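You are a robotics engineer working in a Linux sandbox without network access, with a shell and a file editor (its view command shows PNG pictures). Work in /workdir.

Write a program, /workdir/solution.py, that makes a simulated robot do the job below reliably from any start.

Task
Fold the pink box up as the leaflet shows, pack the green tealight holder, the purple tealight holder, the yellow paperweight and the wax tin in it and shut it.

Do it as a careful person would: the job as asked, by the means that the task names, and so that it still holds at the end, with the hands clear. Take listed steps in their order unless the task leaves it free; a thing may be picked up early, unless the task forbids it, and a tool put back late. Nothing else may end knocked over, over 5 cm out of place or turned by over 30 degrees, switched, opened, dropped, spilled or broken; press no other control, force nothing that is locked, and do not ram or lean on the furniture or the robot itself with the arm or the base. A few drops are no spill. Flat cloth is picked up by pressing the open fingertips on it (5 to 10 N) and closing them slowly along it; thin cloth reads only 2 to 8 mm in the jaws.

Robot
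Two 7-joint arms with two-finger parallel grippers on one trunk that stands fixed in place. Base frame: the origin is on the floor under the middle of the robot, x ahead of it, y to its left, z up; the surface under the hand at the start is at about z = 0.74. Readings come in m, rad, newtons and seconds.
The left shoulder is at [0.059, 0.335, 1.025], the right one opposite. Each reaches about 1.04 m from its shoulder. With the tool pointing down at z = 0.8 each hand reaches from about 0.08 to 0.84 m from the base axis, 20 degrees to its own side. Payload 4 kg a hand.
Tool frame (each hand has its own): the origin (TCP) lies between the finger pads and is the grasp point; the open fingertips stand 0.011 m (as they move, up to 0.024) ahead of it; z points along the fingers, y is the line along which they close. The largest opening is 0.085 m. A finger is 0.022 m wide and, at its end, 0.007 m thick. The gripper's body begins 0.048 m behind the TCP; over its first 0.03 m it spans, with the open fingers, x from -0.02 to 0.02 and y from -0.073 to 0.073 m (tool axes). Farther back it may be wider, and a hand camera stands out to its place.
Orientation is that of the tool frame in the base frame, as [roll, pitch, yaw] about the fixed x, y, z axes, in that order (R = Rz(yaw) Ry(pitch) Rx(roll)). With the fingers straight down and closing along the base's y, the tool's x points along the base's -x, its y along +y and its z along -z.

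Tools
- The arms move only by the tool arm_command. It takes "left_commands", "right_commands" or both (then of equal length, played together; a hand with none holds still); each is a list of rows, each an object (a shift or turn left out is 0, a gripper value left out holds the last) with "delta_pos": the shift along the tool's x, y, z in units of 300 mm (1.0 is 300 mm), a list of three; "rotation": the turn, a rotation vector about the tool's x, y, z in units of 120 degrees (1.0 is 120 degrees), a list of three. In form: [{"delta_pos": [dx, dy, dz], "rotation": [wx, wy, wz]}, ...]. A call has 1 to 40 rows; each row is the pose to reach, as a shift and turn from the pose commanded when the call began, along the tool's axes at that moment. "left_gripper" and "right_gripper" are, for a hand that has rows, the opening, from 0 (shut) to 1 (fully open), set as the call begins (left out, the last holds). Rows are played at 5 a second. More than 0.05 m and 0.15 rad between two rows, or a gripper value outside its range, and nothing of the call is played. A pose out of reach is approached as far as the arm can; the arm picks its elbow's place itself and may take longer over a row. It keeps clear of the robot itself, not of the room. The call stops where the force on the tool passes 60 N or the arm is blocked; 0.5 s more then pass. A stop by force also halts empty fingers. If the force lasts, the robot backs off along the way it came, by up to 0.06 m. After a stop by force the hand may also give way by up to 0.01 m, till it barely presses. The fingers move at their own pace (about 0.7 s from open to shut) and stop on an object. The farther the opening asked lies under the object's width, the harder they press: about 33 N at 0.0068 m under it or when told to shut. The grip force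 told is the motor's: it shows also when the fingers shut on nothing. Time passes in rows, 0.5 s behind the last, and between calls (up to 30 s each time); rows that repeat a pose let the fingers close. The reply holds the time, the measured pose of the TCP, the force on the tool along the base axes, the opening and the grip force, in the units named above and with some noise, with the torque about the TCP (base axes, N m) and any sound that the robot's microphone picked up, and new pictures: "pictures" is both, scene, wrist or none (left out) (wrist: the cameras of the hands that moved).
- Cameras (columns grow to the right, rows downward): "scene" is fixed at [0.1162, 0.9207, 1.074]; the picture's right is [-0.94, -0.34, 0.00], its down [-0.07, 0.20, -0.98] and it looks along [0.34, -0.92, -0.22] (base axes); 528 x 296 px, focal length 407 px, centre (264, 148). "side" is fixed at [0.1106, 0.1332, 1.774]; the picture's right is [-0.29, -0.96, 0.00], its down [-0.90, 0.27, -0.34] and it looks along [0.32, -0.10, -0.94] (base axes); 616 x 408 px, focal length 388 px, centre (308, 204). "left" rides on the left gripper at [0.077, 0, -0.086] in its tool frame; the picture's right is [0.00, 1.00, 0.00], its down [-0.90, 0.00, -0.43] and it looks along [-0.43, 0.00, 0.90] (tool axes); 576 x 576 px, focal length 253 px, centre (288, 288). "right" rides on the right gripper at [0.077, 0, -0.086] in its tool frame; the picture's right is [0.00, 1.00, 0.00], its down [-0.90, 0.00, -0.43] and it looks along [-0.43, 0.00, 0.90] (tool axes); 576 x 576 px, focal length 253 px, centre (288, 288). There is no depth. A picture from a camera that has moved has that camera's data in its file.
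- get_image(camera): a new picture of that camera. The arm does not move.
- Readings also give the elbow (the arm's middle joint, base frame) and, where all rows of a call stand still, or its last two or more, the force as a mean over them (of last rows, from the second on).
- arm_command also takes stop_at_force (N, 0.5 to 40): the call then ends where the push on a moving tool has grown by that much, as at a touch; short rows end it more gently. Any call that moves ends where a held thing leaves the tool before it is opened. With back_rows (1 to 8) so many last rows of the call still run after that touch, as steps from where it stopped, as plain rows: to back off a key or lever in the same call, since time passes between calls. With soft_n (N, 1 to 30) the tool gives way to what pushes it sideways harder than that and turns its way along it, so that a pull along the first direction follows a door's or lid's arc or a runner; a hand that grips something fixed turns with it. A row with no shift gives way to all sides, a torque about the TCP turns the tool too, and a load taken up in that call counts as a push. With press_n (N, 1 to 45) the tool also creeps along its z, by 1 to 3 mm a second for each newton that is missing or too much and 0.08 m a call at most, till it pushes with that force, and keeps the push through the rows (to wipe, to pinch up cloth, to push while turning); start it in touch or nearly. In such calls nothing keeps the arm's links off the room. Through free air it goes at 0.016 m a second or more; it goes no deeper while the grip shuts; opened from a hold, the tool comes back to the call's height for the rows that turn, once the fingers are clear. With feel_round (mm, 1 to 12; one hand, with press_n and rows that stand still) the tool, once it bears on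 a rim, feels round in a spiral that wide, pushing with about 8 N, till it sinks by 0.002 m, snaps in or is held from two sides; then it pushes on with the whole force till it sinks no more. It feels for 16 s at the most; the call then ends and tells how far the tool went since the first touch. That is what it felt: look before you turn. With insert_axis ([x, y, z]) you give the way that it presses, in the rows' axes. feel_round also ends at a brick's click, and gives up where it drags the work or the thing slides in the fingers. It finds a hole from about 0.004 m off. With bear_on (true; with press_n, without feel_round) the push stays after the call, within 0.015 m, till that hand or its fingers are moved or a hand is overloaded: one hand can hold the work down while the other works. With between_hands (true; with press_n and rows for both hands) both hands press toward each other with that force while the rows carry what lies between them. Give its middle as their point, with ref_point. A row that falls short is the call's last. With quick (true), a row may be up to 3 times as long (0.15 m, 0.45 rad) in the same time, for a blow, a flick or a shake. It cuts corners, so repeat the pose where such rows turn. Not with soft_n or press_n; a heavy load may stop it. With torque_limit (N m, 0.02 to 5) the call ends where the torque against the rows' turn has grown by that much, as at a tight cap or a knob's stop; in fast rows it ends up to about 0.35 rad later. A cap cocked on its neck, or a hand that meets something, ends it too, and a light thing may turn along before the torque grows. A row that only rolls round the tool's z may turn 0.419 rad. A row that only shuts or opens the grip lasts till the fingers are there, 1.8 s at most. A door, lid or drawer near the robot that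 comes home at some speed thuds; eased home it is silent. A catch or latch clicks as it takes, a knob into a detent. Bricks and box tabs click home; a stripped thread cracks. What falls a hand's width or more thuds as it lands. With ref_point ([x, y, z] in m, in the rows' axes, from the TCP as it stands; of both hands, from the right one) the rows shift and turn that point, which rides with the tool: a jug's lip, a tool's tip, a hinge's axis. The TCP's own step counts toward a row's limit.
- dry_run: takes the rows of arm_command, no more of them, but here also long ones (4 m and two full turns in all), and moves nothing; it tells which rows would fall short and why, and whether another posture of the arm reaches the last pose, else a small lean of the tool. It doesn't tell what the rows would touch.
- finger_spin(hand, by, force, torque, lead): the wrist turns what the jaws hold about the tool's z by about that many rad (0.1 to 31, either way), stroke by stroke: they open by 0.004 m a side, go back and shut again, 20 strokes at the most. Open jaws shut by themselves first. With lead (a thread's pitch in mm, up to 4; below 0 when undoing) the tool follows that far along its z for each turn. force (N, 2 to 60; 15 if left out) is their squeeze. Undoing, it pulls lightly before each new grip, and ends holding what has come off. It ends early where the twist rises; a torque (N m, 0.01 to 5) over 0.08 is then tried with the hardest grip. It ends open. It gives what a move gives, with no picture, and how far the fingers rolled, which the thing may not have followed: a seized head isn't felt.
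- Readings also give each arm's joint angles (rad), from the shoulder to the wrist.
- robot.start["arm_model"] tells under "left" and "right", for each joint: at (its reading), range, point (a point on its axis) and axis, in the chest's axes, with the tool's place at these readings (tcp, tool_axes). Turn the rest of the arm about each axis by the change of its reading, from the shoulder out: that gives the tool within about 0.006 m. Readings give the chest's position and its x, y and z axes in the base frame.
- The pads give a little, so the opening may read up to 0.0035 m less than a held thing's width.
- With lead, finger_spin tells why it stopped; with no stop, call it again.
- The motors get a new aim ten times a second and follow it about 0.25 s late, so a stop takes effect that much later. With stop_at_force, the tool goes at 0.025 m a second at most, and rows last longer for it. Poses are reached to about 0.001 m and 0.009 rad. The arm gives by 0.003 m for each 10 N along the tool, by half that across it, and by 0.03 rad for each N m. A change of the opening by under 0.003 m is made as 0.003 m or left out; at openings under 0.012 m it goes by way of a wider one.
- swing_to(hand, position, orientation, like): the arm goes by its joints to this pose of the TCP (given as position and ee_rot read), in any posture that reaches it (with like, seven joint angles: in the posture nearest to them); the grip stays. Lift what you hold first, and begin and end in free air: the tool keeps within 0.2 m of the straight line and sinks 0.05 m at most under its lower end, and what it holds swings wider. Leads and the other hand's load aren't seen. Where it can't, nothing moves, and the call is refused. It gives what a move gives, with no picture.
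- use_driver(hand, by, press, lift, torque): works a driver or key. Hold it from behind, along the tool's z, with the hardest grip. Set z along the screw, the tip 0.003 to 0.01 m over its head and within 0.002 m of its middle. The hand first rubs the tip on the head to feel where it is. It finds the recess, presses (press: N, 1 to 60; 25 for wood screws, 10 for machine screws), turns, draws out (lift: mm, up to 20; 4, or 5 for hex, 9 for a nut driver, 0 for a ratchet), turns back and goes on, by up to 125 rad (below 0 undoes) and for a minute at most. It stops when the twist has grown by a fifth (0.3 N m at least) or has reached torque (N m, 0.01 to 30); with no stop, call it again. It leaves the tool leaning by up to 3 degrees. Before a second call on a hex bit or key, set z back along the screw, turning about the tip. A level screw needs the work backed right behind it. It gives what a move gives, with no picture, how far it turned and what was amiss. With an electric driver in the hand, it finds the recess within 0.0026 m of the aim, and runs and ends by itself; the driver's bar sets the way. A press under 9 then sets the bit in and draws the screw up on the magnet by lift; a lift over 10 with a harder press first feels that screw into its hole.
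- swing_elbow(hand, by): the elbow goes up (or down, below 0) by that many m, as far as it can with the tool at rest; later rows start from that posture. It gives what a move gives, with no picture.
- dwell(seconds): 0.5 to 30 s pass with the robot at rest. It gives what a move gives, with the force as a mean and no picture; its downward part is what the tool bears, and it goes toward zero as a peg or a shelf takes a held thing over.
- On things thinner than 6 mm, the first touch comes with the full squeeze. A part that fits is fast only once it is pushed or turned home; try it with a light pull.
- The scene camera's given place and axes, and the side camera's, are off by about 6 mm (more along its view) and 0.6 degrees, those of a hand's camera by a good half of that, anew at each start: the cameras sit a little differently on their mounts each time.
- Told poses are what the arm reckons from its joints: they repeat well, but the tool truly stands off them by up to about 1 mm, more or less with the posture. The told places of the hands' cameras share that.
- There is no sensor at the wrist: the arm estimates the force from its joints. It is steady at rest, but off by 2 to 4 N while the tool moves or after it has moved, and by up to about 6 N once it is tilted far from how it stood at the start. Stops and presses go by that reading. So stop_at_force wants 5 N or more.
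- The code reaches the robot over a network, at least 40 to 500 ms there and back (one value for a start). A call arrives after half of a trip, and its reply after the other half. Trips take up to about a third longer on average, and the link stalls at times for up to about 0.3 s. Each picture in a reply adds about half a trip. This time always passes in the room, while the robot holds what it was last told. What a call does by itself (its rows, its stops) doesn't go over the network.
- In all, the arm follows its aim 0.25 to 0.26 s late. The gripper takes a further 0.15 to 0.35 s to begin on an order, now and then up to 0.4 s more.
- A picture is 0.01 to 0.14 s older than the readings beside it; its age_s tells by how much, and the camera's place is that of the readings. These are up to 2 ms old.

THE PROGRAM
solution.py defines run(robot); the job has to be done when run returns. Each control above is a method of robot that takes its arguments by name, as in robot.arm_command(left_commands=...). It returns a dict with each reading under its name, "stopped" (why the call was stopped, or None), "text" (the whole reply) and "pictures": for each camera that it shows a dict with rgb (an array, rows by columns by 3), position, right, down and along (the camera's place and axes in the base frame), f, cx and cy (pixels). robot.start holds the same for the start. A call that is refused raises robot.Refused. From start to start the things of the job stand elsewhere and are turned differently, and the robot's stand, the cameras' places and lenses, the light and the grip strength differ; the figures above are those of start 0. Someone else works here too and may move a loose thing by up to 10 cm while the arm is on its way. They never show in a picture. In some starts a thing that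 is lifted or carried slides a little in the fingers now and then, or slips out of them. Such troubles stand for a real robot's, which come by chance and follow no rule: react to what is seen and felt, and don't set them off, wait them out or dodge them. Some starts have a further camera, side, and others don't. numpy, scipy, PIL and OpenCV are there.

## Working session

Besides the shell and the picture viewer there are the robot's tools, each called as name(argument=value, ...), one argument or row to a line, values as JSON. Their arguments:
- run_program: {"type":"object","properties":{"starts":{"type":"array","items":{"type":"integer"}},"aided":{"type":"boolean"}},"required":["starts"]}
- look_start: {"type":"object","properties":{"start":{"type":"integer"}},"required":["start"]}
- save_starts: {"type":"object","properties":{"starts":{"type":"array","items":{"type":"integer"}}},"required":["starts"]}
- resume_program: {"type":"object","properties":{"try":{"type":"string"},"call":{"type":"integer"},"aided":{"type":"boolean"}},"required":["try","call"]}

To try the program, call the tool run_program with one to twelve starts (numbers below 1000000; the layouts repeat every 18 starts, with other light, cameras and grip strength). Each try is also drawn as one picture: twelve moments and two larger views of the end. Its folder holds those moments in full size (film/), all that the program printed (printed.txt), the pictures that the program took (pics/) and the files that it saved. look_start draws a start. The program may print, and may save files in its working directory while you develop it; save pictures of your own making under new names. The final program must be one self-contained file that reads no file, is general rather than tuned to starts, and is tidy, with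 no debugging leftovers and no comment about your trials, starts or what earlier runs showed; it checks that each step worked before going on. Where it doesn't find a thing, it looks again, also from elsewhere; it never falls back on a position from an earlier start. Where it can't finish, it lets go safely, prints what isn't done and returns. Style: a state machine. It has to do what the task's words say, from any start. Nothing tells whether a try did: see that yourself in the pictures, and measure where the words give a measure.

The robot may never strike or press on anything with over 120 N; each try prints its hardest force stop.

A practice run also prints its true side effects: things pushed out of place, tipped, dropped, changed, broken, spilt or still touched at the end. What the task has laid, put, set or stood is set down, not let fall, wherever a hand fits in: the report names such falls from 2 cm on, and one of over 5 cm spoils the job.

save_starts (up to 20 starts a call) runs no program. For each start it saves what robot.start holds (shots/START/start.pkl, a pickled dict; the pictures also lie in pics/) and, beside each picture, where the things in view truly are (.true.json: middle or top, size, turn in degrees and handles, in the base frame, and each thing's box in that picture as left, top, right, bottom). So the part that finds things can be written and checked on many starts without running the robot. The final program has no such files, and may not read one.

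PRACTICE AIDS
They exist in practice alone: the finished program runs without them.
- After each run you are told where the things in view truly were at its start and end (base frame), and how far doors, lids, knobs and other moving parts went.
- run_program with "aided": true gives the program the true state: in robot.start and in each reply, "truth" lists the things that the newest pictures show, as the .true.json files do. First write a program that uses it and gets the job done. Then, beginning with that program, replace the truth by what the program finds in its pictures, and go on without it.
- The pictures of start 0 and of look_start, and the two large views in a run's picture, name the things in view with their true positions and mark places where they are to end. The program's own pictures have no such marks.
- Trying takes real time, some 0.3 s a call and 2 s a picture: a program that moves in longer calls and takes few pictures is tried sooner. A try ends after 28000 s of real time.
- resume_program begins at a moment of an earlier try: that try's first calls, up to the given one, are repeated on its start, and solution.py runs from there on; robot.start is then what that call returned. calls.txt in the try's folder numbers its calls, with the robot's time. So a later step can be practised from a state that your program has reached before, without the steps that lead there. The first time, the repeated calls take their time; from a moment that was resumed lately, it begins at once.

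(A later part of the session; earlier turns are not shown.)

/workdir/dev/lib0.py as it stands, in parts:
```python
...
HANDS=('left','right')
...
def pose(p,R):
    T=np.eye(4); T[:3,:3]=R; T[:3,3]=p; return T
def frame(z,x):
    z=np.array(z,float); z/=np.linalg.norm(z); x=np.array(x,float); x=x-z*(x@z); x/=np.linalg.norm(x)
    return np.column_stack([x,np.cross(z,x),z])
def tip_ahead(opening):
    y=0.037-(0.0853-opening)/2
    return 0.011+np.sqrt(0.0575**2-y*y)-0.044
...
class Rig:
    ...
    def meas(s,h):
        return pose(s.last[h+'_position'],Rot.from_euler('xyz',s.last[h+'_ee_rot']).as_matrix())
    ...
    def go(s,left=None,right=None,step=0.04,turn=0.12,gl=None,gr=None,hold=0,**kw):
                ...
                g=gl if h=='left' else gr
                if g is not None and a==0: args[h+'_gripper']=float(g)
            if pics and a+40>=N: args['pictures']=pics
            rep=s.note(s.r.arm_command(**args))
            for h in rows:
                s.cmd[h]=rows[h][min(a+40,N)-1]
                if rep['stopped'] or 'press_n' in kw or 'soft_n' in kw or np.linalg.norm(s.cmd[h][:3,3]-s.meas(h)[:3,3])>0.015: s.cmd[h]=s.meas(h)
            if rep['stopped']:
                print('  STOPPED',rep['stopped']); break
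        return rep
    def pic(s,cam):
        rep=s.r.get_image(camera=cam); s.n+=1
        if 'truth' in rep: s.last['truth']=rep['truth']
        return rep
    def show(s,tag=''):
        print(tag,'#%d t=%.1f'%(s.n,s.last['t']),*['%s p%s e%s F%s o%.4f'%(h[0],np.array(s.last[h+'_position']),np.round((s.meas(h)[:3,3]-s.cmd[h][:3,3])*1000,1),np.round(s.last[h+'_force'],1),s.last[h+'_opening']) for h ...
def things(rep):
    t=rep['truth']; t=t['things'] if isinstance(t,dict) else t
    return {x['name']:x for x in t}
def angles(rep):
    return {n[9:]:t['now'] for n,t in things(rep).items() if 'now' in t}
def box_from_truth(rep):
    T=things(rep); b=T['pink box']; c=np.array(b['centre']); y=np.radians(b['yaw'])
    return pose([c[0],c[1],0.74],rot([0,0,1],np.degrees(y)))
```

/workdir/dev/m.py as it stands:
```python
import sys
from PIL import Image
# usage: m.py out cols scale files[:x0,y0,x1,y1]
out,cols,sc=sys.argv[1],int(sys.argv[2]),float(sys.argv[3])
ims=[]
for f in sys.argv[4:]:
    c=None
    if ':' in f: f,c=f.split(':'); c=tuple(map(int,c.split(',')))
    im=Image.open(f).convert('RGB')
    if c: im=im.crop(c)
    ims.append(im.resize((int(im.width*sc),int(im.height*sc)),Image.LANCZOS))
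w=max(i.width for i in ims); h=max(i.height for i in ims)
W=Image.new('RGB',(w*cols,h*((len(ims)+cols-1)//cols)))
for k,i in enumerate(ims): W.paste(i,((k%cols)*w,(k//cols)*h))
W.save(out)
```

View /workdir/dev/a.png

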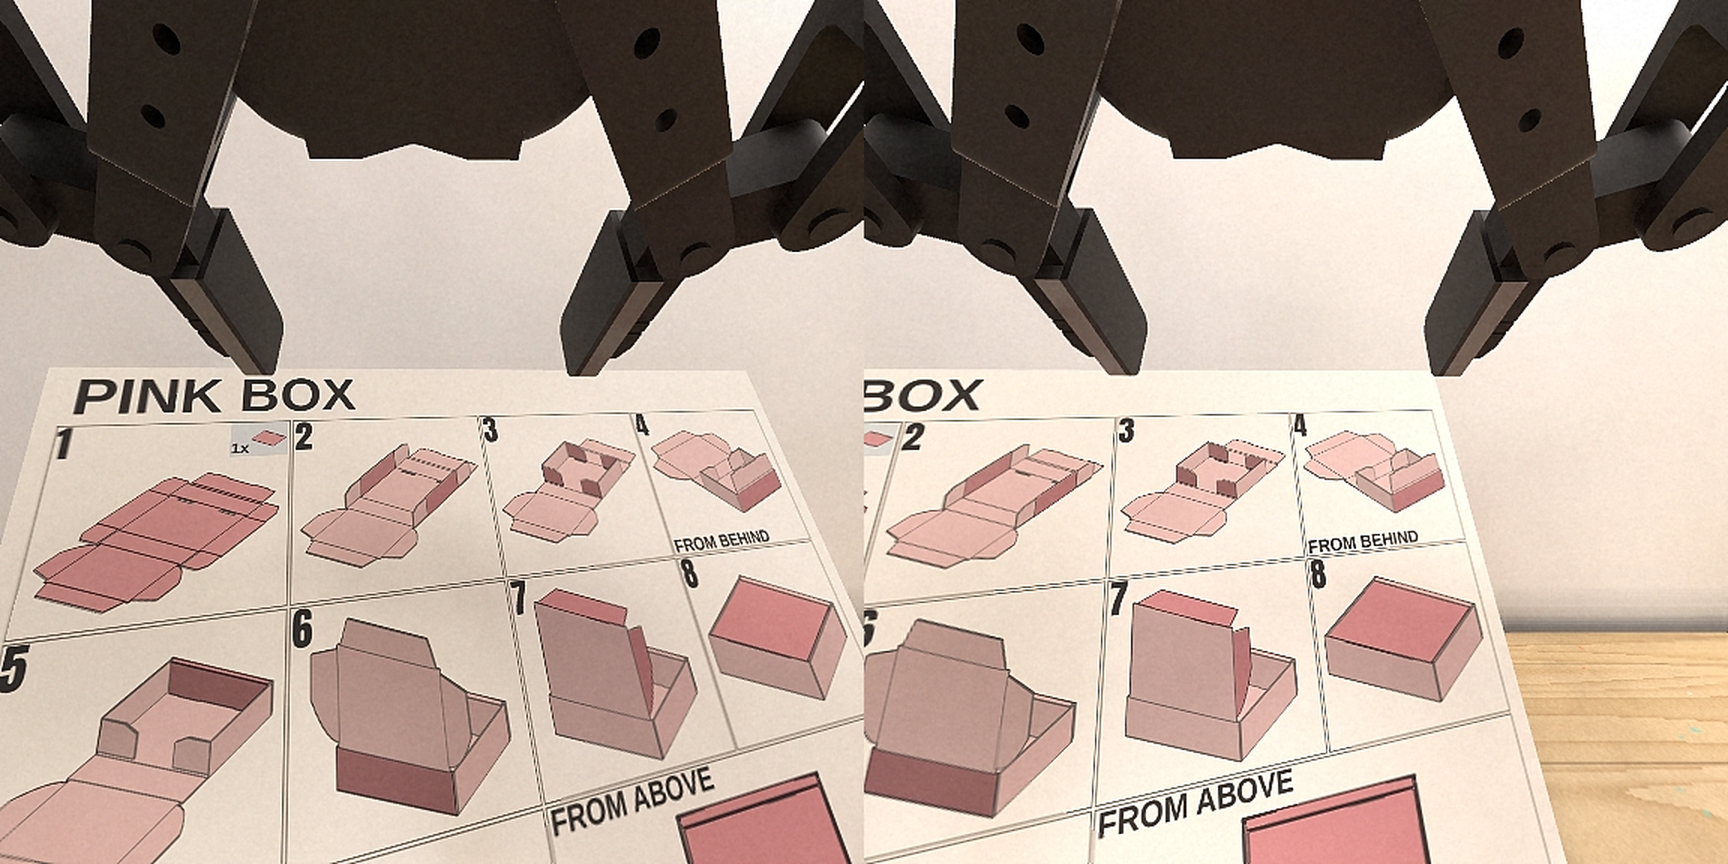

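```bash
cd /workdir; cat >> dev/lib0.py <<'E'
def tipT(B,p,z,x,opening=0.0):
    """TCP pose with the fingertip middle at p (mm, box frame)."""
    R=frame(z,x); return B@pose(np.array(p,float)/1000-R[:,2]*tip_ahead(opening),R)
def lean(deg,az):
    """tool z for a hand whose body leans by deg toward azimuth az (box frame)"""
    d,a=np.radians(deg),np.radians(az); return np.array([-np.sin(d)*np.cos(a),-np.sin(d)*np.sin(a),-np.cos(d)])
def az(a): return np.array([np.cos(np.radians(a)),np.sin(np.radians(a)),0])
def tell(g,tag,cam='side',keys=None):
    rep=g.pic(cam); A=angles(rep); T=things(rep)
    b=T.get('pink box',{})
    print('   >>',tag,'#%d'%g.n,{k:v for k,v in A.items() if abs(v)>0.6},b.get('centre'),b.get('yaw'),b.get('tilt'))
    return A
def btip(g,B,h):
    T=np.linalg.inv(B)@g.meas(h); return np.round((T[:3,3]+T[:3,2]*tip_ahead(g.last[h+'_opening']))*1000,1)
def bshow(g,B,tag=''):
    print(tag,'#%d t=%.1f'%(g.n,g.last['t']),*['%s tip%s F%s o%.1f'%(h[0],btip(g,B,h),np.round(B[:3,:3].T@np.array(g.last[h+'_force']),1),1000*g.last[h+'_opening']) for h in HANDS],*[l for l in g.last['text'].split('\n') if 'sound' in l.lower() or 'hear' in l.lower()])
E
cat > dev/e2.py <<'E'
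def run(robot):
    g=Rig(robot); B=box_from_truth(robot.start)
    # hands: camera toward the robot side (box -y)
    H=lambda p: tipT(B,p,lean(30,0),az(-90))
    W=lambda p,l=0: tipT(B,p,lean(l,180),az(-90))
    g.go(left=W([-150,0,60]),right=H([30,0,60]),gl=0,gr=0); bshow(g,B)
    g.go(left=W([-150,0,8]),right=H([30,0,14])); bshow(g,B)
    r=g.go(left=W([-150,0,-5]),stop_at_force=5); bshow(g,B); print(r['text'])
    r=g.go(right=H([30,0,-5]),stop_at_force=8); bshow(g,B)
    g.go(right=g.cmd['right'],press_n=12,bear_on=True,hold=6); bshow(g,B)
    g.go(left=W([-150,0,0.5]),hold=2); bshow(g,B)
    for x in (-144,-143,-142,-141):
        g.go(left=W([x,0,0.5]),hold=2); bshow(g,B)
    tell(g,'pushed')
    def arc(a,r=47.5): return [-86.6-r*np.cos(np.radians(a))-7,0,0.5+r*np.sin(np.radians(a))]
    for a0,a1 in ((0,15),(15,30),(30,45)):
        g.go(left=[W(arc(a)) for a in np.linspace(a0,a1,6)[1:]],hold=2); bshow(g,B); tell(g,a1)
    g.go(left=W([-150,0,36])); bshow(g,B); tell(g,'released'); g.pic('left'); g.pic('scene')
E
cat dev/lib0.py dev/e2.py > solution.py
```

```text
(no output)
```

run_program(
  starts=[17],
  aided=true,
)

```text
start 17: the program ran to its end; ended at 28 s after 21 calls; force stops 0; side effects: post box is still touched; picture: runs/004_start17/film.png
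truly, at the start (base frame, m): pink box middle [0.443, -0.035, 0.741], turned -88.0 degrees; green tealight holder middle [0.702, 0.163, 0.751], turned -57.0 degrees; pink box inside top [0.444, -0.035, 0.743], turned -88.0 degrees; purple tealight holder middle [0.342, -0.276, 0.751], turned 19.0 degrees; yellow paperweight middle [0.496, -0.208, 0.749], turned -26.0 degrees; wax tin middle [0.51, 0.189, 0.749], turned 103.0 degrees; pink box right side middle [0.446, -0.146, 0.741], turned to 0.0 degrees (shut 90.0, open 0.0); pink box right back ear middle [0.541, -0.143, 0.741], turned to 0.0 degrees (shut 90.0, open 0.0); pink box right front ear middle [0.348, -0.148, 0.741], turned to -0.0 degrees (shut 90.0, open 0.0); pink box right lid wing middle [0.636, -0.13, 0.741], turned to 0.0 degrees (shut 90.0, open 0.0); folded teal t-shirt middle [0.446, -0.495, 0.771], turned -89.0 degrees; pink box left side middle [0.439, 0.076, 0.741], turned to 0.0 degrees (shut 90.0, open 0.0); folded teal t-shirt middle [0.449, -0.491, 0.75], turned -91.0 degrees; pink box back wall middle [0.539, -0.032, 0.741], turned to -0.0 degrees (shut 90.0, open 0.0); pink box left front ear middle [0.342, 0.074, 0.741], turned to -0.0 degrees (shut 90.0, open 0.0); pink box left back ear middle [0.535, 0.079, 0.741], turned to 0.0 degrees (shut 90.0, open 0.0)
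truly, at the end (base frame, m): pink box middle [0.443, -0.033, 0.741], turned -88.0 degrees; green tealight holder middle [0.702, 0.163, 0.751], turned -57.0 degrees; pink box inside top [0.445, -0.033, 0.743], turned -88.0 degrees; purple tealight holder middle [0.342, -0.276, 0.751], turned 19.0 degrees; yellow paperweight middle [0.496, -0.208, 0.749], turned -26.0 degrees; wax tin middle [0.51, 0.189, 0.749], turned 103.0 degrees; pink box left side middle [0.44, 0.078, 0.741], turned to 0.0 degrees (shut 90.0, open 0.0); pink box right side middle [0.446, -0.144, 0.741], turned to 0.0 degrees (shut 90.0, open 0.0); pink box back wall middle [0.54, -0.03, 0.741], turned to 0.0 degrees (shut 90.0, open 0.0); pink box front wall middle [0.347, -0.035, 0.741], turned to 0.0 degrees (shut 90.0, open 0.0); pink box left front ear middle [0.343, 0.076, 0.742], turned to 0.0 degrees (shut 90.0, open 0.0); pink box left back ear middle [0.536, 0.081, 0.742], turned to 0.1 degrees (shut 90.0, open 0.0); pink box right back ear middle [0.542, -0.141, 0.741], turned to 0.0 degrees (shut 90.0, open 0.0); pink box right front ear middle [0.349, -0.146, 0.742], turned to 0.0 degrees (shut 90.0, open 0.0); pink box wall top middle [0.319, -0.036, 0.742], turned to -0.0 degrees (shut 90.0, open 0.0); pink box inner wall middle [0.292, -0.037, 0.742], turned to -0.0 degrees (shut 90.0, open 0.0)
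truly, parts that move: pink box right side turns from 90 (shut) to 0 (open) degrees: 0 at the start, 0 to 0 on the way, 0 at the end; pink box right back ear turns from 90 (shut) to 0 (open) degrees: 0 at the start, 0 to 0 on the way, 0 at the end; pink box right front ear turns from 90 (shut) to 0 (open) degrees: -0 at the start, -0 to -0 on the way, 0 at the end; pink box right lid wing turns from 90 (shut) to 0 (open) degrees: 0 at the start, 0 to 0 on the way, 0 at the end; pink box left side turns from 90 (shut) to 0 (open) degrees: 0 at the start, 0 to 0 on the way, 0 at the end; pink box back wall turns from 90 (shut) to 0 (open) degrees: -0 at the start, -0 to -0 on the way, 0 at the end; pink box left front ear turns from 90 (shut) to 0 (open) degrees: -0 at the start, -0 to -0 on the way, 0 at the end; pink box left back ear turns from 90 (shut) to 0 (open) degrees: 0 at the start, 0 to 0.1 on the way, 0.1 at the end
tion: [0.4372, 0.1151, 0.7636]
left_ee_rot: [3.136, -0.003, -3.107]
left_force: [-0.1, -1.0, 2.2]
left_ft_torque: [0.24, 0.05, -0.06]
left_opening: 0.0
left_finger_force: 21.2
left_joint angles: [0.138, 0.81, -0.576, 1.876, 0.689, 0.672, 1.972]
left_elbow: [0.36, 0.295, 1.3181]
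right_position: [0.4445, -0.0769, 0.7755]
right_ee_rot: [2.622, -0.002, -3.108]
right_force: [1.1, -0.4, -0.3]
right_ft_torque: [0.06, 0.42, -0.11]
right_opening: 0.0
right_finger_force: 20.9
right_joint angles: [-0.295, 0.953, -0.831, 1.993, 0.469, 0.304, 2.499]
right_elbow: [0.3829, -0.4362, 1.2719]
left joints allow a turn about the tool's z of: [1.396, -6.283]
chest position: [0.0001, 0.0001, 1.0247]
chest axes: [[1.0, 0.0, 0.0], [0.0, 1.0, 0.0], [0.0, 0.0, 1.0]]
stopped in row 1 (left hand): the force on the tool changed by as much as was asked; the commanded pose now lies on the row's line, as far along as the tool got
  STOPPED stopped in row 1 (right hand): the force on the tool changed by as much as was asked; the commanded pose now lies on the row's line, as far along as the tool got
 #4 t=7.0 l tip[-150.2   -0.3   -0.6] F[1.  0.4 1.6] o0.0 r tip[29.9 -0.3  4.7] F[ 0.9  1.5 -0.1] o0.0
 #5 t=9.2 l tip[-150.2   -0.5   -0.6] F[1.  0.3 1.4] o0.0 r tip[28.3  0.5  3.6] F[ 4.3 -0.1 10.8] o0.0
 #6 t=10.8 l tip[-150.1    0.3    0.5] F[ 1.1 -0.3  0.9] o0.0 r tip[28.2  0.5  3.6] F[ 4.2 -0.  10.9] o0.0
 #7 t=12.2 l tip[-144.1    0.6    0.5] F[ 0.6 -0.   1.1] o0.0 r tip[28.2  0.5  3.6] F[ 4.3  0.  11. ] o0.0
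 #8 t=13.6 l tip[-143.2    0.3    1.1] F[0.5 0.2 1.9] o0.0 r tip[28.2  0.5  3.6] F[ 4.1  0.2 11. ] o0.0
 #9 t=15.1 l tip[-142.5    0.3    1.5] F[-1.   0.3  4.4] o0.0 r tip[28.1  0.5  3.6] F[ 4.3  0.  11.1] o0.0
 #10 t=16.6 l tip[-142.     0.3    1.7] F[-1.1  0.2  4.2] o0.0 r tip[28.1  0.5  3.6] F[ 4.3  0.  11.2] o0.0
   >> pushed #11 {} [0.443, -0.033, 0.741] -88.0 0
 #12 t=19.4 l tip[-139.5   -0.1   12.5] F[ 1.1 -0.4 -0.4] o0.0 r tip[28.   0.5  3.6] F[ 4.3  0.  11.2] o0.0
   >> 15 #13 {} [0.443, -0.033, 0.741] -88.0 0
 #14 t=22.2 l tip[-134.3    0.2   24.4] F[ 1.5 -0.7 -0.4] o0.0 r tip[28.   0.6  3.6] F[ 4.   0.1 11. ] o0.0
   >> 30 #15 {} [0.443, -0.033, 0.741] -88.0 0
 #16 t=25.0 l tip[-127.1   -0.1   34.6] F[-0.  -0.3 -0.2] o0.0 r tip[27.9  0.6  3.6] F[ 3.8  0.3 11.1] o0.0
   >> 45 #17 {} [0.443, -0.033, 0.741] -88.0 0
 #18 t=26.6 l tip[-149.8    0.1   35.9] F[ 1.8 -0.4 -0.5] o0.0 r tip[27.8  0.6  3.6] F[ 4.4 -0.2 11.3] o0.0
   >> released #19 {} [0.443, -0.033, 0.741] -88.0 0
```

```bash
cd /workdir; sed -i "s/print('  STOPPED',rep\['stopped'\]); break/s.why=rep['stopped']; print('  STOP',rep['stopped'][:90]) if 'as much as was asked' not in rep['stopped'] else 0; break/" dev/lib0.py
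cat > dev/e3.py <<'E'
def run(robot):
    g=Rig(robot); B=box_from_truth(robot.start)
    def probe(x,y,l,a,op=0.0,tag=''):
        W=lambda z: tipT(B,[x,y,z],lean(l,a),az(-90),op)
        z0=16 if l else 8
        g.go(left=W(z0),gl=op/0.085); f0=g.last['left_force'][2]
        g.go(left=W(-8),stop_at_force=5); z1=btip(g,B,'left')[2]
        g.go(left=W(z1-1.5),hold=2); z2=btip(g,B,'left')[2]; f2=g.last['left_force'][2]-f0
        g.go(left=W(z1-4),hold=2); z3=btip(g,B,'left')[2]; f3=g.last['left_force'][2]-f0
        print(tag,'lean',l,'az',a,'z',z1,z2,z3,'F %.1f %.1f'%(f2,f3),'o',g.last['left_opening'])
        g.go(left=W(20))
    g.go(left=tipT(B,[-170,-60,60],lean(0,0),az(-90)),gl=0,right=pose([0.45,-0.35,1.05],g.cmd['right'][:3,:3]))
    probe(-40,-20,0,0,tag='card'); probe(-110,-20,0,0,tag='side'); probe(-170,-60,0,0,tag='table')
    for l in (8,15,25,35,50): probe(-170,-60,l,180,tag='y')
    for l in (8,15,25,35,50): probe(-170,-60,l,-90,tag='x')
    W=tipT(B,[-170,-60,100],lean(0,0),az(-90))
    g.go(left=W,pictures='wrist')
    def cam_pose(c,look,down):
        z=np.array(look,float); z/=np.linalg.norm(z)
        d=np.array(down,float); d-=z*(d@z); d/=np.linalg.norm(d)
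        Cw=np.column_stack([np.cross(d,z),d,z])
        Ct=np.column_stack([[0,1,0],[-0.9018,0,-0.4322],[-0.4322,0,0.9018]])
        R=Cw@Ct.T
        return pose(np.array(c)-R@np.array([0.077,0,-0.086]),R)
    g.go(left=pose([0.5,0.05,1.0],frame([0,-1,0],[0,0,1])))
    g.go(right=cam_pose([0.5,-0.0,1.17],[0,0,-1],[1,0,0]),pictures='wrist'); g.show()
    g.go(left=pose([0.5,0.05,1.0],frame([0,-1,0],[-1,0,0]))); g.pic('right'); g.show()
    g.go(left=g.cmd['left'],gl=1,hold=5); g.pic('right')
    g.go(left=pose([0.5,0.05,1.0],frame([0,-1,0],[0,0,1]))); g.pic('right')
E
cat dev/lib0.py dev/e3.py > solution.py
```

```text
(no output)
```

run_program(
  starts=[17],
  aided=true,
)

```text
start 17: the program ran to its end; ended at 124 s after 75 calls; force stops 0; side effects: none; picture: runs/005_start17/film.png
truly, at the start (base frame, m): pink box middle [0.443, -0.035, 0.741], turned -88.0 degrees; green tealight holder middle [0.702, 0.163, 0.751], turned -57.0 degrees; pink box inside top [0.444, -0.035, 0.743], turned -88.0 degrees; purple tealight holder middle [0.342, -0.276, 0.751], turned 19.0 degrees; yellow paperweight middle [0.496, -0.208, 0.749], turned -26.0 degrees; wax tin middle [0.51, 0.189, 0.749], turned 103.0 degrees; pink box right side middle [0.446, -0.146, 0.741], turned to 0.0 degrees (shut 90.0, open 0.0); pink box right back ear middle [0.541, -0.143, 0.741], turned to 0.0 degrees (shut 90.0, open 0.0); pink box right front ear middle [0.348, -0.148, 0.741], turned to -0.0 degrees (shut 90.0, open 0.0); pink box right lid wing middle [0.636, -0.13, 0.741], turned to 0.0 degrees (shut 90.0, open 0.0); folded teal t-shirt middle [0.446, -0.495, 0.771], turned -89.0 degrees; pink box left side middle [0.439, 0.076, 0.741],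 turned to 0.0 degrees (shut 90.0, open 0.0); folded teal t-shirt middle [0.449, -0.491, 0.75], turned -91.0 degrees; pink box back wall middle [0.539, -0.032, 0.741], turned to -0.0 degrees (shut 90.0, open 0.0); pink box left front ear middle [0.342, 0.074, 0.741], turned to -0.0 degrees (shut 90.0, open 0.0); pink box left back ear middle [0.535, 0.079, 0.741], turned to 0.0 degrees (shut 90.0, open 0.0)
truly, at the end (base frame, m): pink box middle [0.443, -0.035, 0.742], turned -88.0 degrees; green tealight holder middle [0.702, 0.163, 0.751], turned -57.0 degrees; pink box inside top [0.444, -0.035, 0.743], turned -88.0 degrees; purple tealight holder middle [0.342, -0.276, 0.751], turned 19.0 degrees; yellow paperweight middle [0.496, -0.208, 0.749], turned -26.0 degrees; wax tin middle [0.51, 0.189, 0.749], turned 103.0 degrees; pink box left back ear middle [0.535, 0.079, 0.742], turned to 0.0 degrees (shut 90.0, open 0.0); pink box left side middle [0.44, 0.076, 0.741], turned to -0.0 degrees (shut 90.0, open 0.0); pink box back wall middle [0.539, -0.032, 0.742], turned to -0.0 degrees (shut 90.0, open 0.0); pink box left lid wing middle [0.63, 0.071, 0.742], turned to 0.0 degrees (shut 90.0, open 0.0); pink box lid middle [0.63, -0.03, 0.742], turned to -0.0 degrees (shut 90.0, open 0.0); pink box left front ear middle [0.342, 0.074, 0.742], turned to 0.0 degrees (shut 90.0, open 0.0); pink box front wall middle [0.346, -0.037, 0.742], turned to 0.0 degrees (shut 90.0, open 0.0); pink box right back ear middle [0.541, -0.143, 0.742], turned to 0.0 degrees (shut 90.0, open 0.0); pink box wall top middle [0.319, -0.038, 0.742], turned to -0.0 degrees (shut 90.0, open 0.0); pink box right side middle [0.446, -0.146, 0.742], turned to 0.0 degrees (shut 90.0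, open 0.0)
truly, parts that move: pink box right side turns from 90 (shut) to 0 (open) degrees: 0 at the start, 0 to 0 on the way, 0 at the end; pink box right back ear turns from 90 (shut) to 0 (open) degrees: 0 at the start, 0 to 0 on the way, 0 at the end; pink box right front ear turns from 90 (shut) to 0 (open) degrees: -0 at the start, -0 to -0 on the way, 0 at the end; pink box right lid wing turns from 90 (shut) to 0 (open) degrees: 0 at the start, 0 to 0 on the way, 0 at the end; pink box left side turns from 90 (shut) to 0 (open) degrees: 0 at the start, 0 to 0 on the way, -0 at the end; pink box back wall turns from 90 (shut) to 0 (open) degrees: -0 at the start, -0 to -0 on the way, -0 at the end; pink box left front ear turns from 90 (shut) to 0 (open) degrees: -0 at the start, -0 to -0 on the way, 0 at the end; pink box left back ear turns from 90 (shut) to 0 (open) degrees: 0 at the start, 0 to 0 on the way, 0 at the end
card lean 0 az 0 z 2.3 2.2 2.1 F 4.3 8.7 o 0.0
side lean 0 az 0 z 2.2 2.1 2.0 F 5.4 9.8 o 0.0
table lean 0 az 0 z -0.8 -0.8 -0.8 F 5.4 10.2 o 0.0
y lean 8 az 180 z -0.1 -0.2 -0.3 F 5.5 10.7 o 0.0
y lean 15 az 180 z 0.3 0.2 0.2 F 4.2 10.6 o 0.0
y lean 25 az 180 z 1.1 1.1 1.1 F 6.4 11.9 o 0.0
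y lean 35 az 180 z 2.2 2.1 2.0 F 5.8 11.4 o 0.0
y lean 50 az 180 z 4.1 4.2 4.0 F 3.8 11.7 o 0.0
x lean 8 az -90 z 0.8 0.9 0.8 F 4.2 11.7 o 0.0
x lean 15 az -90 z 2.2 2.2 2.1 F 4.7 10.6 o 0.0
x lean 25 az -90 z 4.4 4.3 4.3 F 7.3 13.1 o 0.0
x lean 35 az -90 z 6.1 7.1 6.1 F -0.1 4.0 o 0.0
x lean 50 az -90 z 6.0 6.1 6.1 F 1.8 6.4 o 0.0
 #69 t=111.0 l p[0.5007 0.0497 0.9997] e[ 0.7 -0.3 -0.3] F[-1.6  0.2  1.4] o0.0000 r p[ 0.518  -0.0577  1.0571] e[0. 0. 0.] F[-0.4 -1.  -0.8] o0.0851
 #71 t=115.5 l p[0.5011 0.0501 0.9998] e[ 1.1  0.1 -0.2] F[-1.4 -0.5  2.2] o0.0000 r p[ 0.518  -0.0577  1.0572] e[0.  0.  0.1] F[-0.8 -1.  -0.4] o0.0851
```

```bash
cd /workdir; P=runs/005_start17/pics; ls $P | grep png | tail -8;  python3 dev/m.py dev/a.png 2 2 $(ls $P/*right.png | tail -4 | sed 's/$/:150,40,576,340/')
```

```text
000_right.png
000_scene.png
000_side.png
084_left.png
087_right.png
090_right.png
092_right.png
095_right.png
```

View /workdir/dev/a.png

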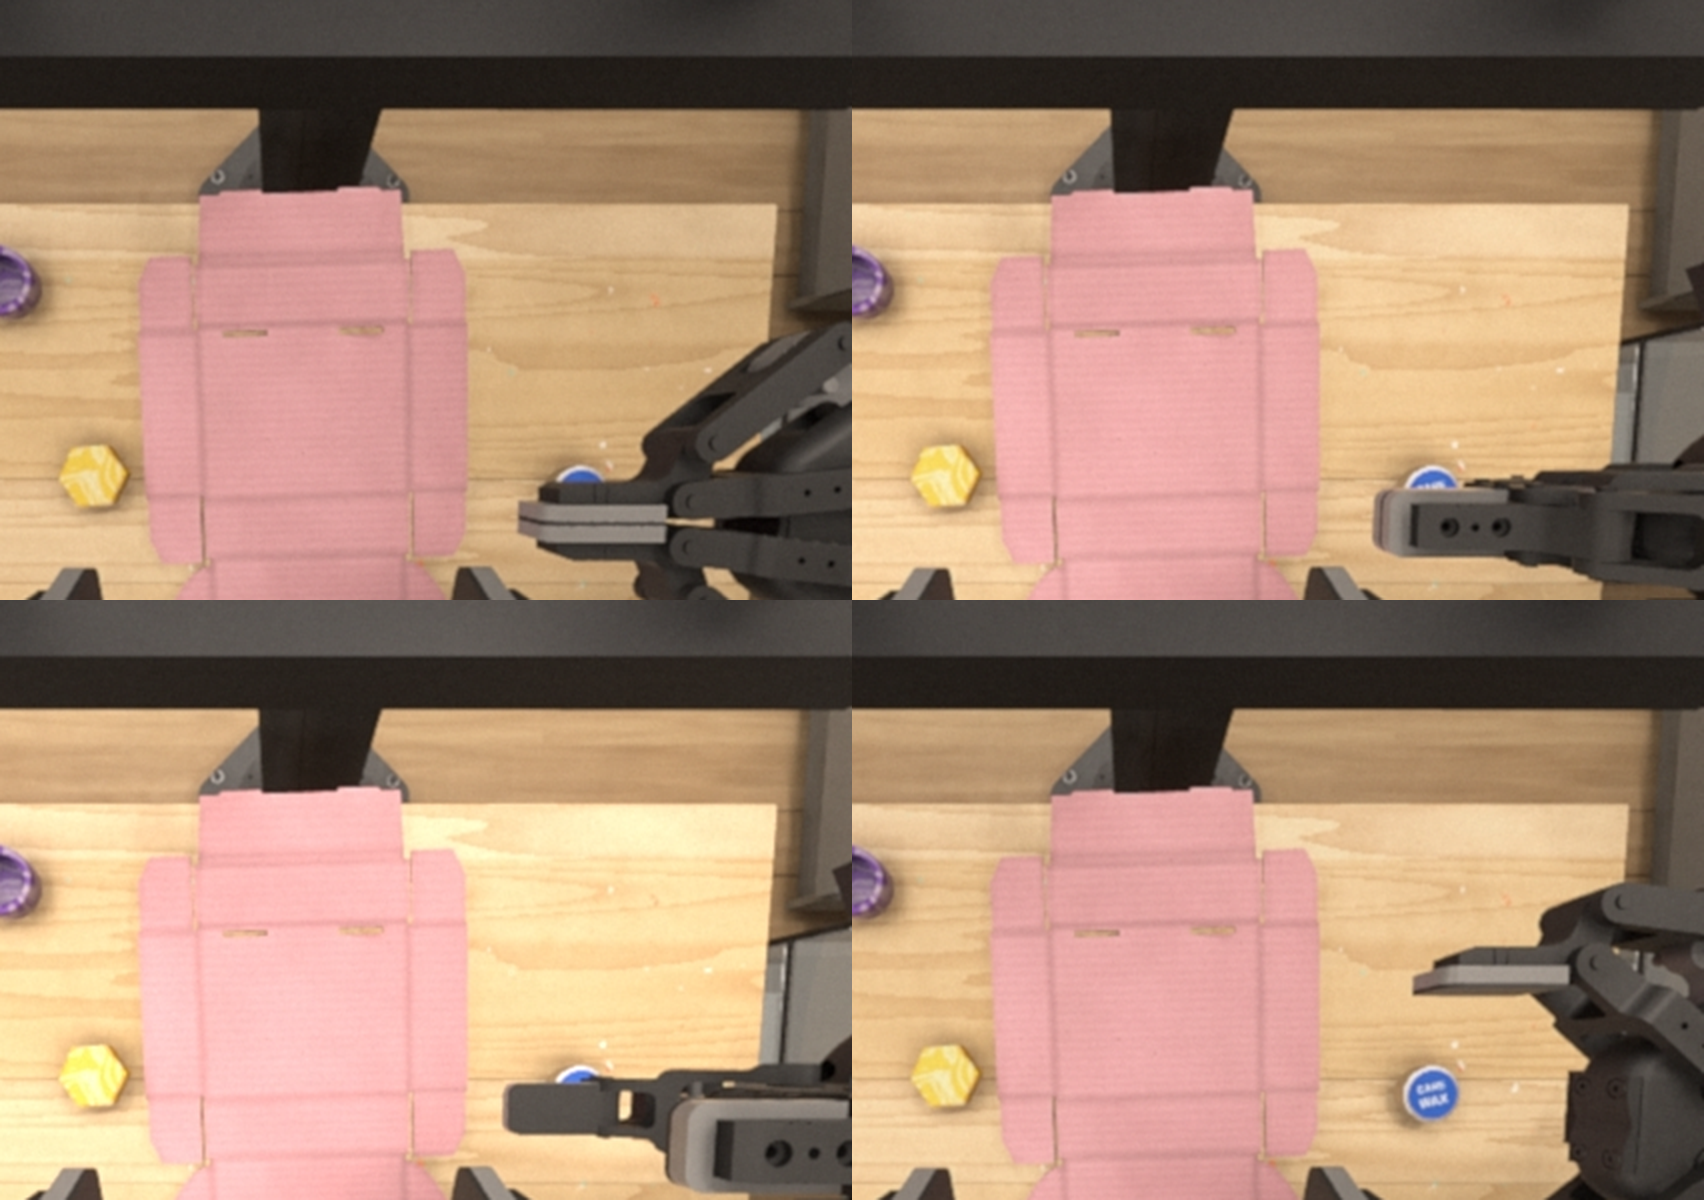

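```bash
cd /workdir; cat > dev/e2.py <<'E'
def run(robot):
    g=Rig(robot); B=box_from_truth(robot.start)
    H=lambda p: tipT(B,p,lean(30,0),az(-90))
    W=lambda p,l=0: tipT(B,p,lean(l,180),az(0))
    g.go(left=W([-152,0,60]),right=H([30,0,60]),gl=0,gr=0); bshow(g,B)
    g.go(left=W([-152,0,8]),right=H([30,0,14]))
    r=g.go(left=W([-152,0,-5]),stop_at_force=5); z0=btip(g,B,'left')[2]
    r=g.go(right=H([30,0,-5]),stop_at_force=8); z1=btip(g,B,'right')[2]
    g.go(left=W([-152,0,z0+0.5]),right=H([30,0,z1-4]),hold=2); bshow(g,B)
    for x in (-147,-146,-145):
        g.go(left=W([x,0,z0+0.5]),hold=1); bshow(g,B)
    def arc(a,r=47.5): return [-86.6-r*np.cos(np.radians(a))-11,0,z0+0.5+r*np.sin(np.radians(a))]
    for a0,a1 in ((0,15),(15,30),(30,45)):
        g.go(left=[W(arc(a)) for a in np.linspace(a0,a1,6)[1:]],hold=2); bshow(g,B); tell(g,a1)
    g.go(left=W([-150,0,33])); bshow(g,B); tell(g,'released')
    g.go(left=W([-152,0,4]));
    for xx,zz in ((-120,4),(-105,20),(-98,30),(-85,30),(-75,30),(-65,25)):
        g.go(left=[W([-135,0,4 if zz<10 else 15]),W([xx,0,zz])],step=0.01,hold=1); bshow(g,B); tell(g,'pushed')
        g.go(left=W([-150,0,15]),step=0.01); tell(g,'released')
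    robot.dwell(seconds=20); tell(g,'later'); g.pic('scene')
E
cat dev/lib0.py dev/e2.py > solution.py
```

```text
(no output)
```

run_program(
  starts=[17],
  aided=true,
)

```text
start 17: the program ran to its end; ended at 81 s after 44 calls; force stops 0; side effects: post box is still touched; picture: runs/006_start17/film.png
truly, at the start (base frame, m): pink box middle [0.443, -0.035, 0.741], turned -88.0 degrees; green tealight holder middle [0.702, 0.163, 0.751], turned -57.0 degrees; pink box inside top [0.444, -0.035, 0.743], turned -88.0 degrees; purple tealight holder middle [0.342, -0.276, 0.751], turned 19.0 degrees; yellow paperweight middle [0.496, -0.208, 0.749], turned -26.0 degrees; wax tin middle [0.51, 0.189, 0.749], turned 103.0 degrees; pink box right side middle [0.446, -0.146, 0.741], turned to 0.0 degrees (shut 90.0, open 0.0); pink box right back ear middle [0.541, -0.143, 0.741], turned to 0.0 degrees (shut 90.0, open 0.0); pink box right front ear middle [0.348, -0.148, 0.741], turned to -0.0 degrees (shut 90.0, open 0.0); pink box right lid wing middle [0.636, -0.13, 0.741], turned to 0.0 degrees (shut 90.0, open 0.0); folded teal t-shirt middle [0.446, -0.495, 0.771], turned -89.0 degrees; pink box left side middle [0.439, 0.076, 0.741], turned to 0.0 degrees (shut 90.0, open 0.0); folded teal t-shirt middle [0.449, -0.491, 0.75], turned -91.0 degrees; pink box back wall middle [0.539, -0.032, 0.741], turned to -0.0 degrees (shut 90.0, open 0.0); pink box left front ear middle [0.342, 0.074, 0.741], turned to -0.0 degrees (shut 90.0, open 0.0); pink box left back ear middle [0.535, 0.079, 0.741], turned to 0.0 degrees (shut 90.0, open 0.0)
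truly, at the end (base frame, m): pink box middle [0.443, -0.034, 0.741], turned -88.0 degrees; green tealight holder middle [0.702, 0.163, 0.751], turned -57.0 degrees; pink box inside top [0.444, -0.034, 0.743], turned -88.0 degrees; purple tealight holder middle [0.342, -0.276, 0.751], turned 19.0 degrees; yellow paperweight middle [0.496, -0.208, 0.749], turned -26.0 degrees; wax tin middle [0.51, 0.189, 0.749], turned 103.0 degrees; pink box left side middle [0.44, 0.077, 0.742], turned to 0.4 degrees (shut 90.0, open 0.0); pink box right side middle [0.446, -0.145, 0.742], turned to 0.0 degrees (shut 90.0, open 0.0); pink box back wall middle [0.539, -0.032, 0.741], turned to 0.0 degrees (shut 90.0, open 0.0); pink box front wall middle [0.346, -0.037, 0.741], turned to 0.0 degrees (shut 90.0, open 0.0); pink box left back ear middle [0.535, 0.079, 0.742], turned to 0.0 degrees (shut 90.0, open 0.0); pink box left front ear middle [0.342, 0.074, 0.742], turned to -0.0 degrees (shut 90.0, open 0.0); pink box right back ear middle [0.541, -0.143, 0.742], turned to 0.0 degrees (shut 90.0, open 0.0); pink box right front ear middle [0.348, -0.148, 0.742], turned to -0.0 degrees (shut 90.0, open 0.0); pink box wall top middle [0.319, -0.038, 0.742], turned to -0.0 degrees (shut 90.0, open 0.0); pink box inner wall middle [0.291, -0.039, 0.742], turned to -0.0 degrees (shut 90.0, open 0.0)
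truly, parts that move: pink box right side turns from 90 (shut) to 0 (open) degrees: 0 at the start, 0 to 0 on the way, 0 at the end; pink box right back ear turns from 90 (shut) to 0 (open) degrees: 0 at the start, 0 to 0 on the way, 0 at the end; pink box right front ear turns from 90 (shut) to 0 (open) degrees: -0 at the start, -0 to -0 on the way, -0 at the end; pink box right lid wing turns from 90 (shut) to 0 (open) degrees: 0 at the start, 0 to 0 on the way, 0 at the end; pink box left side turns from 90 (shut) to 0 (open) degrees: 0 at the start, 0 to 0.4 on the way, 0.4 at the end; pink box back wall turns from 90 (shut) to 0 (open) degrees: -0 at the start, -0 to -0 on the way, 0 at the end; pink box left front ear turns from 90 (shut) to 0 (open) degrees: -0 at the start, -0 to -0 on the way, -0 at the end; pink box left back ear turns from 90 (shut) to 0 (open) degrees: 0 at the start, 0 to 0 on the way, 0 at the end
 #1 t=3.5 l tip[-152.7   -0.4   59.3] F[1.6 0.  1.9] o0.0 r tip[30.  -0.4 60.2] F[ 1.   1.4 -0.2] o0.0
 #5 t=9.7 l tip[-151.6    0.    -0.6] F[ 0.6 -1.1  1.1] o0.0 r tip[30.   0.1  3.9] F[ 1.4 -0.1  8.9] o0.0
 #6 t=10.9 l tip[-147.1   -0.    -0.4] F[-0.  -0.7  1.2] o0.0 r tip[30.   0.1  3.9] F[ 1.3 -0.2  8.7] o0.0
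 #7 t=12.2 l tip[-147.1    0.1   -0.2] F[-2.4 -0.3  1.4] o0.0 r tip[30.   0.1  3.9] F[ 1.2 -0.1  8.8] o0.0
 #8 t=13.4 l tip[-147.     0.1   -0.2] F[-4.1  0.1  1.6] o0.0 r tip[30.   0.1  3.9] F[ 1.4 -0.   8.8] o0.0
 #9 t=15.7 l tip[-143.9   -0.1   12. ] F[ 0.4 -0.8 -0.7] o0.0 r tip[30.   0.1  3.9] F[ 1.3 -0.   8.8] o0.0
   >> 15 #10 {} [0.443, -0.035, 0.741] -88.0 0
 #11 t=18.4 l tip[-139.1   -0.2   23.8] F[ 0.2 -0.  -0.2] o0.0 r tip[30.   0.1  3.9] F[ 1.1 -0.   8.8] o0.0
   >> 30 #12 {} [0.443, -0.035, 0.741] -88.0 0
 #13 t=21.2 l tip[-131.     0.    33.9] F[0.7 0.2 0. ] o0.0 r tip[29.9  0.1  3.9] F[ 1.2 -0.1  8.7] o0.0
   >> 45 #14 {} [0.443, -0.034, 0.741] -88.0 0
 #15 t=22.9 l tip[-150.5   -0.7   33.1] F[1.4 0.1 0.8] o0.0 r tip[29.8  0.1  3.9] F[ 1.4 -0.2  9. ] o0.0
   >> released #16 {} [0.443, -0.034, 0.741] -88.0 0
 #18 t=26.5 l tip[-120.2   -0.1    4.1] F[0.5 0.2 1.4] o0.0 r tip[29.8  0.1  3.9] F[ 0.9 -0.   8.7] o0.0
   >> pushed #19 {} [0.443, -0.034, 0.741] -88.0 0
   >> released #21 {} [0.443, -0.034, 0.741] -88.0 0
 #22 t=31.5 l tip[-105.2   -0.4   20.2] F[0.2 0.1 0.3] o0.0 r tip[29.7  0.1  3.9] F[0.8 0.1 8.7] o0.0
   >> pushed #23 {} [0.443, -0.034, 0.741] -88.0 0
   >> released #25 {} [0.443, -0.034, 0.741] -88.0 0
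 #26 t=36.7 l tip[-98.6  -0.1  30.3] F[ 0.8 -0.6 -0.4] o0.0 r tip[29.7  0.1  3.9] F[0.8 0.1 8.6] o0.0
   >> pushed #27 {} [0.443, -0.034, 0.741] -88.0 0
   >> released #29 {} [0.443, -0.034, 0.741] -88.0 0
 #30 t=42.5 l tip[-85.    0.3  29.8] F[1.1 0.7 1.9] o0.0 r tip[29.6  0.1  3.9] F[0.7 0.1 8.6] o0.0
   >> pushed #31 {} [0.443, -0.034, 0.741] -88.0 0
   >> released #33 {} [0.443, -0.034, 0.741] -88.0 0
 #34 t=48.6 l tip[-75.4   0.2  29.8] F[-0.2  0.2  0.6] o0.0 r tip[29.6  0.1  3.9] F[0.5 0.1 8.5] o0.0
   >> pushed #35 {} [0.443, -0.034, 0.741] -88.0 0
   >> released #37 {} [0.443, -0.034, 0.741] -88.0 0
 #38 t=55.1 l tip[-65.3   0.1  25.3] F[0.1 0.1 0.9] o0.0 r tip[29.5  0.1  3.9] F[0.5 0.1 8.5] o0.0
   >> pushed #39 {} [0.443, -0.034, 0.741] -88.0 0
   >> released #41 {} [0.443, -0.034, 0.741] -88.0 0
   >> later #42 {} [0.443, -0.034, 0.741] -88.0 0
```

```bash
cd /workdir; cat > dev/e2.py <<'E'
def run(robot):
    g=Rig(robot); B=box_from_truth(robot.start)
    H=lambda p: tipT(B,p,lean(30,0),az(-90))
    W=lambda p,l=0: tipT(B,p,lean(l,180),az(0))
    g.go(left=W([-152,0,60]),right=H([30,0,60]),gl=0,gr=0)
    g.go(left=W([-152,0,8]),right=H([30,0,14]))
    r=g.go(left=W([-152,0,-5]),stop_at_force=5); z0=btip(g,B,'left')[2]
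    r=g.go(right=H([30,0,-5]),stop_at_force=8); z1=btip(g,B,'right')[2]
    g.go(left=W([-152,0,z0+0.5]),right=H([30,0,z1-10]),hold=2); bshow(g,B)
    for d in (2,4,7):
        g.go(left=[W([-152,0,z0+0.5]),W([-147+d,0,z0+0.5])],hold=1); bshow(g,B,'depth %g'%d)
        for z in (1,2,3,5,8):
            g.go(left=W([-147+d+z*z/98,0,z0+0.5+z]),step=0.0005,hold=1); bshow(g,B)
        A=tell(g,d)
        if A.get('left side',0)>3: break
        g.go(left=W([-155,0,10]))
E
cat dev/lib0.py dev/e2.py > solution.py
```

```text
(no output)
```

run_program(
  starts=[17],
  aided=true,
)

```text
start 17: the program ran to its end; ended at 22 s after 12 calls; force stops 0; side effects: post box is still touched; picture: runs/007_start17/film.png
truly, at the start (base frame, m): pink box middle [0.443, -0.035, 0.741], turned -88.0 degrees; green tealight holder middle [0.702, 0.163, 0.751], turned -57.0 degrees; pink box inside top [0.444, -0.035, 0.743], turned -88.0 degrees; purple tealight holder middle [0.342, -0.276, 0.751], turned 19.0 degrees; yellow paperweight middle [0.496, -0.208, 0.749], turned -26.0 degrees; wax tin middle [0.51, 0.189, 0.749], turned 103.0 degrees; pink box right side middle [0.446, -0.146, 0.741], turned to 0.0 degrees (shut 90.0, open 0.0); pink box right back ear middle [0.541, -0.143, 0.741], turned to 0.0 degrees (shut 90.0, open 0.0); pink box right front ear middle [0.348, -0.148, 0.741], turned to -0.0 degrees (shut 90.0, open 0.0); pink box right lid wing middle [0.636, -0.13, 0.741], turned to 0.0 degrees (shut 90.0, open 0.0); folded teal t-shirt middle [0.446, -0.495, 0.771], turned -89.0 degrees; pink box left side middle [0.439, 0.076, 0.741], turned to 0.0 degrees (shut 90.0, open 0.0); folded teal t-shirt middle [0.449, -0.491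, 0.75], turned -91.0 degrees; pink box back wall middle [0.539, -0.032, 0.741], turned to -0.0 degrees (shut 90.0, open 0.0); pink box left front ear middle [0.342, 0.074, 0.741], turned to -0.0 degrees (shut 90.0, open 0.0); pink box left back ear middle [0.535, 0.079, 0.741], turned to 0.0 degrees (shut 90.0, open 0.0)
truly, at the end (base frame, m): pink box middle [0.443, -0.035, 0.741], turned -88.0 degrees; green tealight holder middle [0.702, 0.163, 0.751], turned -57.0 degrees; pink box inside top [0.444, -0.035, 0.743], turned -88.0 degrees; purple tealight holder middle [0.342, -0.276, 0.751], turned 19.0 degrees; yellow paperweight middle [0.496, -0.208, 0.749], turned -26.0 degrees; wax tin middle [0.51, 0.189, 0.749], turned 103.0 degrees; pink box left side middle [0.44, 0.076, 0.744], turned to 6.3 degrees (shut 90.0, open 0.0); pink box right side middle [0.446, -0.146, 0.741], turned to 0.1 degrees (shut 90.0, open 0.0); pink box left back ear middle [0.535, 0.079, 0.744], turned to 0.0 degrees (shut 90.0, open 0.0); pink box left front ear middle [0.342, 0.073, 0.744], turned to -0.0 degrees (shut 90.0, open 0.0); pink box back wall middle [0.539, -0.032, 0.741], turned to 0.1 degrees (shut 90.0, open 0.0); pink box front wall middle [0.346, -0.037, 0.741], turned to 0.0 degrees (shut 90.0, open 0.0); pink box right back ear middle [0.541, -0.143, 0.741], turned to 0.1 degrees (shut 90.0, open 0.0); pink box right front ear middle [0.348, -0.148, 0.742], turned to 0.0 degrees (shut 90.0, open 0.0); pink box wall top middle [0.319, -0.038, 0.742], turned to -0.0 degrees (shut 90.0, open 0.0); pink box inner wall middle [0.291, -0.039, 0.742], turned to -0.0 degrees (shut 90.0, open 0.0)
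truly, parts that move: pink box right side turns from 90 (shut) to 0 (open) degrees: 0 at the start, 0 to 0.1 on the way, 0.1 at the end; pink box right back ear turns from 90 (shut) to 0 (open) degrees: 0 at the start, 0 to 0.1 on the way, 0.1 at the end; pink box right front ear turns from 90 (shut) to 0 (open) degrees: -0 at the start, -0 to -0 on the way, 0 at the end; pink box right lid wing turns from 90 (shut) to 0 (open) degrees: 0 at the start, 0 to 0 on the way, 0 at the end; pink box left side turns from 90 (shut) to 0 (open) degrees: 0 at the start, 0 to 6.4 on the way, 6.3 at the end; pink box back wall turns from 90 (shut) to 0 (open) degrees: -0 at the start, -0 to 0.1 on the way, 0.1 at the end; pink box left front ear turns from 90 (shut) to 0 (open) degrees: -0 at the start, -0 to -0 on the way, -0 at the end; pink box left back ear turns from 90 (shut) to 0 (open) degrees: 0 at the start, 0 to 0 on the way, 0 at the end
 #5 t=9.8 l tip[-152.    -0.2   -0.4] F[ 0.5 -1.4  1. ] o0.0 r tip[30.5 -0.5  3.4] F[ 5.2 -3.9 21.8] o0.0
depth 2 #6 t=11.3 l tip[-146.9   -0.1   -0.1] F[-3.1 -0.3  1.3] o0.0 r tip[30.4 -0.5  3.4] F[ 5.3 -3.9 22.1] o0.0
 #7 t=13.0 l tip[-146.8   -0.3    0.8] F[-2.3 -0.3  0.4] o0.0 r tip[30.4 -0.5  3.4] F[ 5.2 -3.7 22.1] o0.0
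 #8 t=14.7 l tip[-146.8   -0.4    1.5] F[-2.4 -1.5 -0.1] o0.0 r tip[30.4 -0.5  3.4] F[ 5.2 -3.6 21.9] o0.0
 #9 t=16.3 l tip[-146.7   -0.3    2.2] F[-2.4 -1.7 -1. ] o0.0 r tip[30.4 -0.4  3.4] F[ 5.2 -3.7 21.9] o0.0
 #10 t=18.4 l tip[-146.7   -0.4    3.8] F[-3.6 -1.2 -1.5] o0.0 r tip[30.4 -0.4  3.4] F[ 5.1 -3.6 21.9] o0.0
 #11 t=20.9 l tip[-146.    -0.2    7.4] F[-3.5 -1.2 -1.1] o0.0 r tip[30.3 -0.4  3.4] F[ 5.1 -3.5 22. ] o0.0
   >> 2 #12 {'left side': 6.3} [0.443, -0.035, 0.741] -88.0 0
```

```bash
cd /workdir; cat > dev/e2.py <<'E'
def run(robot):
    g=Rig(robot); B=box_from_truth(robot.start)
    H=lambda p: tipT(B,p,lean(30,0),az(-90))
    W=lambda p,l=0: tipT(B,p,lean(l,180),az(0))
    def L(tag=''): print(tag,btip(g,B,'left'),np.round(B[:3,:3].T@g.last['left_force'],1),end=' ')
    def A(tag=''): print(tag,angles(g.pic('side')).get('left side'))
    g.go(left=W([-152,0,60]),right=H([30,0,60]),gl=0,gr=0)
    g.go(left=W([-152,0,8]),right=H([30,0,14]))
    r=g.go(left=W([-152,0,-5]),stop_at_force=5); z0=btip(g,B,'left')[2]
    r=g.go(right=H([30,0,-5]),stop_at_force=8); z1=btip(g,B,'right')[2]
    g.go(left=W([-152,0,z0+0.5]),right=H([30,0,z1-10]),hold=2)
    def arc(a,r=45.4): return [-86.6-r*np.cos(np.radians(a))-11,0,z0+0.5+49*np.sin(np.radians(a))]
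    g.go(left=W(arc(0)),step=0.002,hold=1); L(); print()
    for a0,a1 in ((0,10),(10,20),(20,30),(30,40)):
        g.go(left=[W(arc(a)) for a in np.linspace(a0,a1,9)[1:]],hold=1); L(); A(a1)
    g.go(left=W([-150,0,31])); A('released')
    g.go(left=W([-152,0,4]));
    for xx,zz in ((-120,12),(-108,25),(-98,30),(-85,30),(-75,28),(-65,22)):
        g.go(left=[W([-140,0,4 if zz<15 else 15]),W([xx,0,zz])],step=0.008,hold=1); L(); A('pushed')
        g.go(left=W([-150,0,15]),step=0.01); A('released')
    robot.dwell(seconds=20); A('later'); g.pic('scene')
E
cat dev/lib0.py dev/e2.py > solution.py
```

```text
(no output)
```

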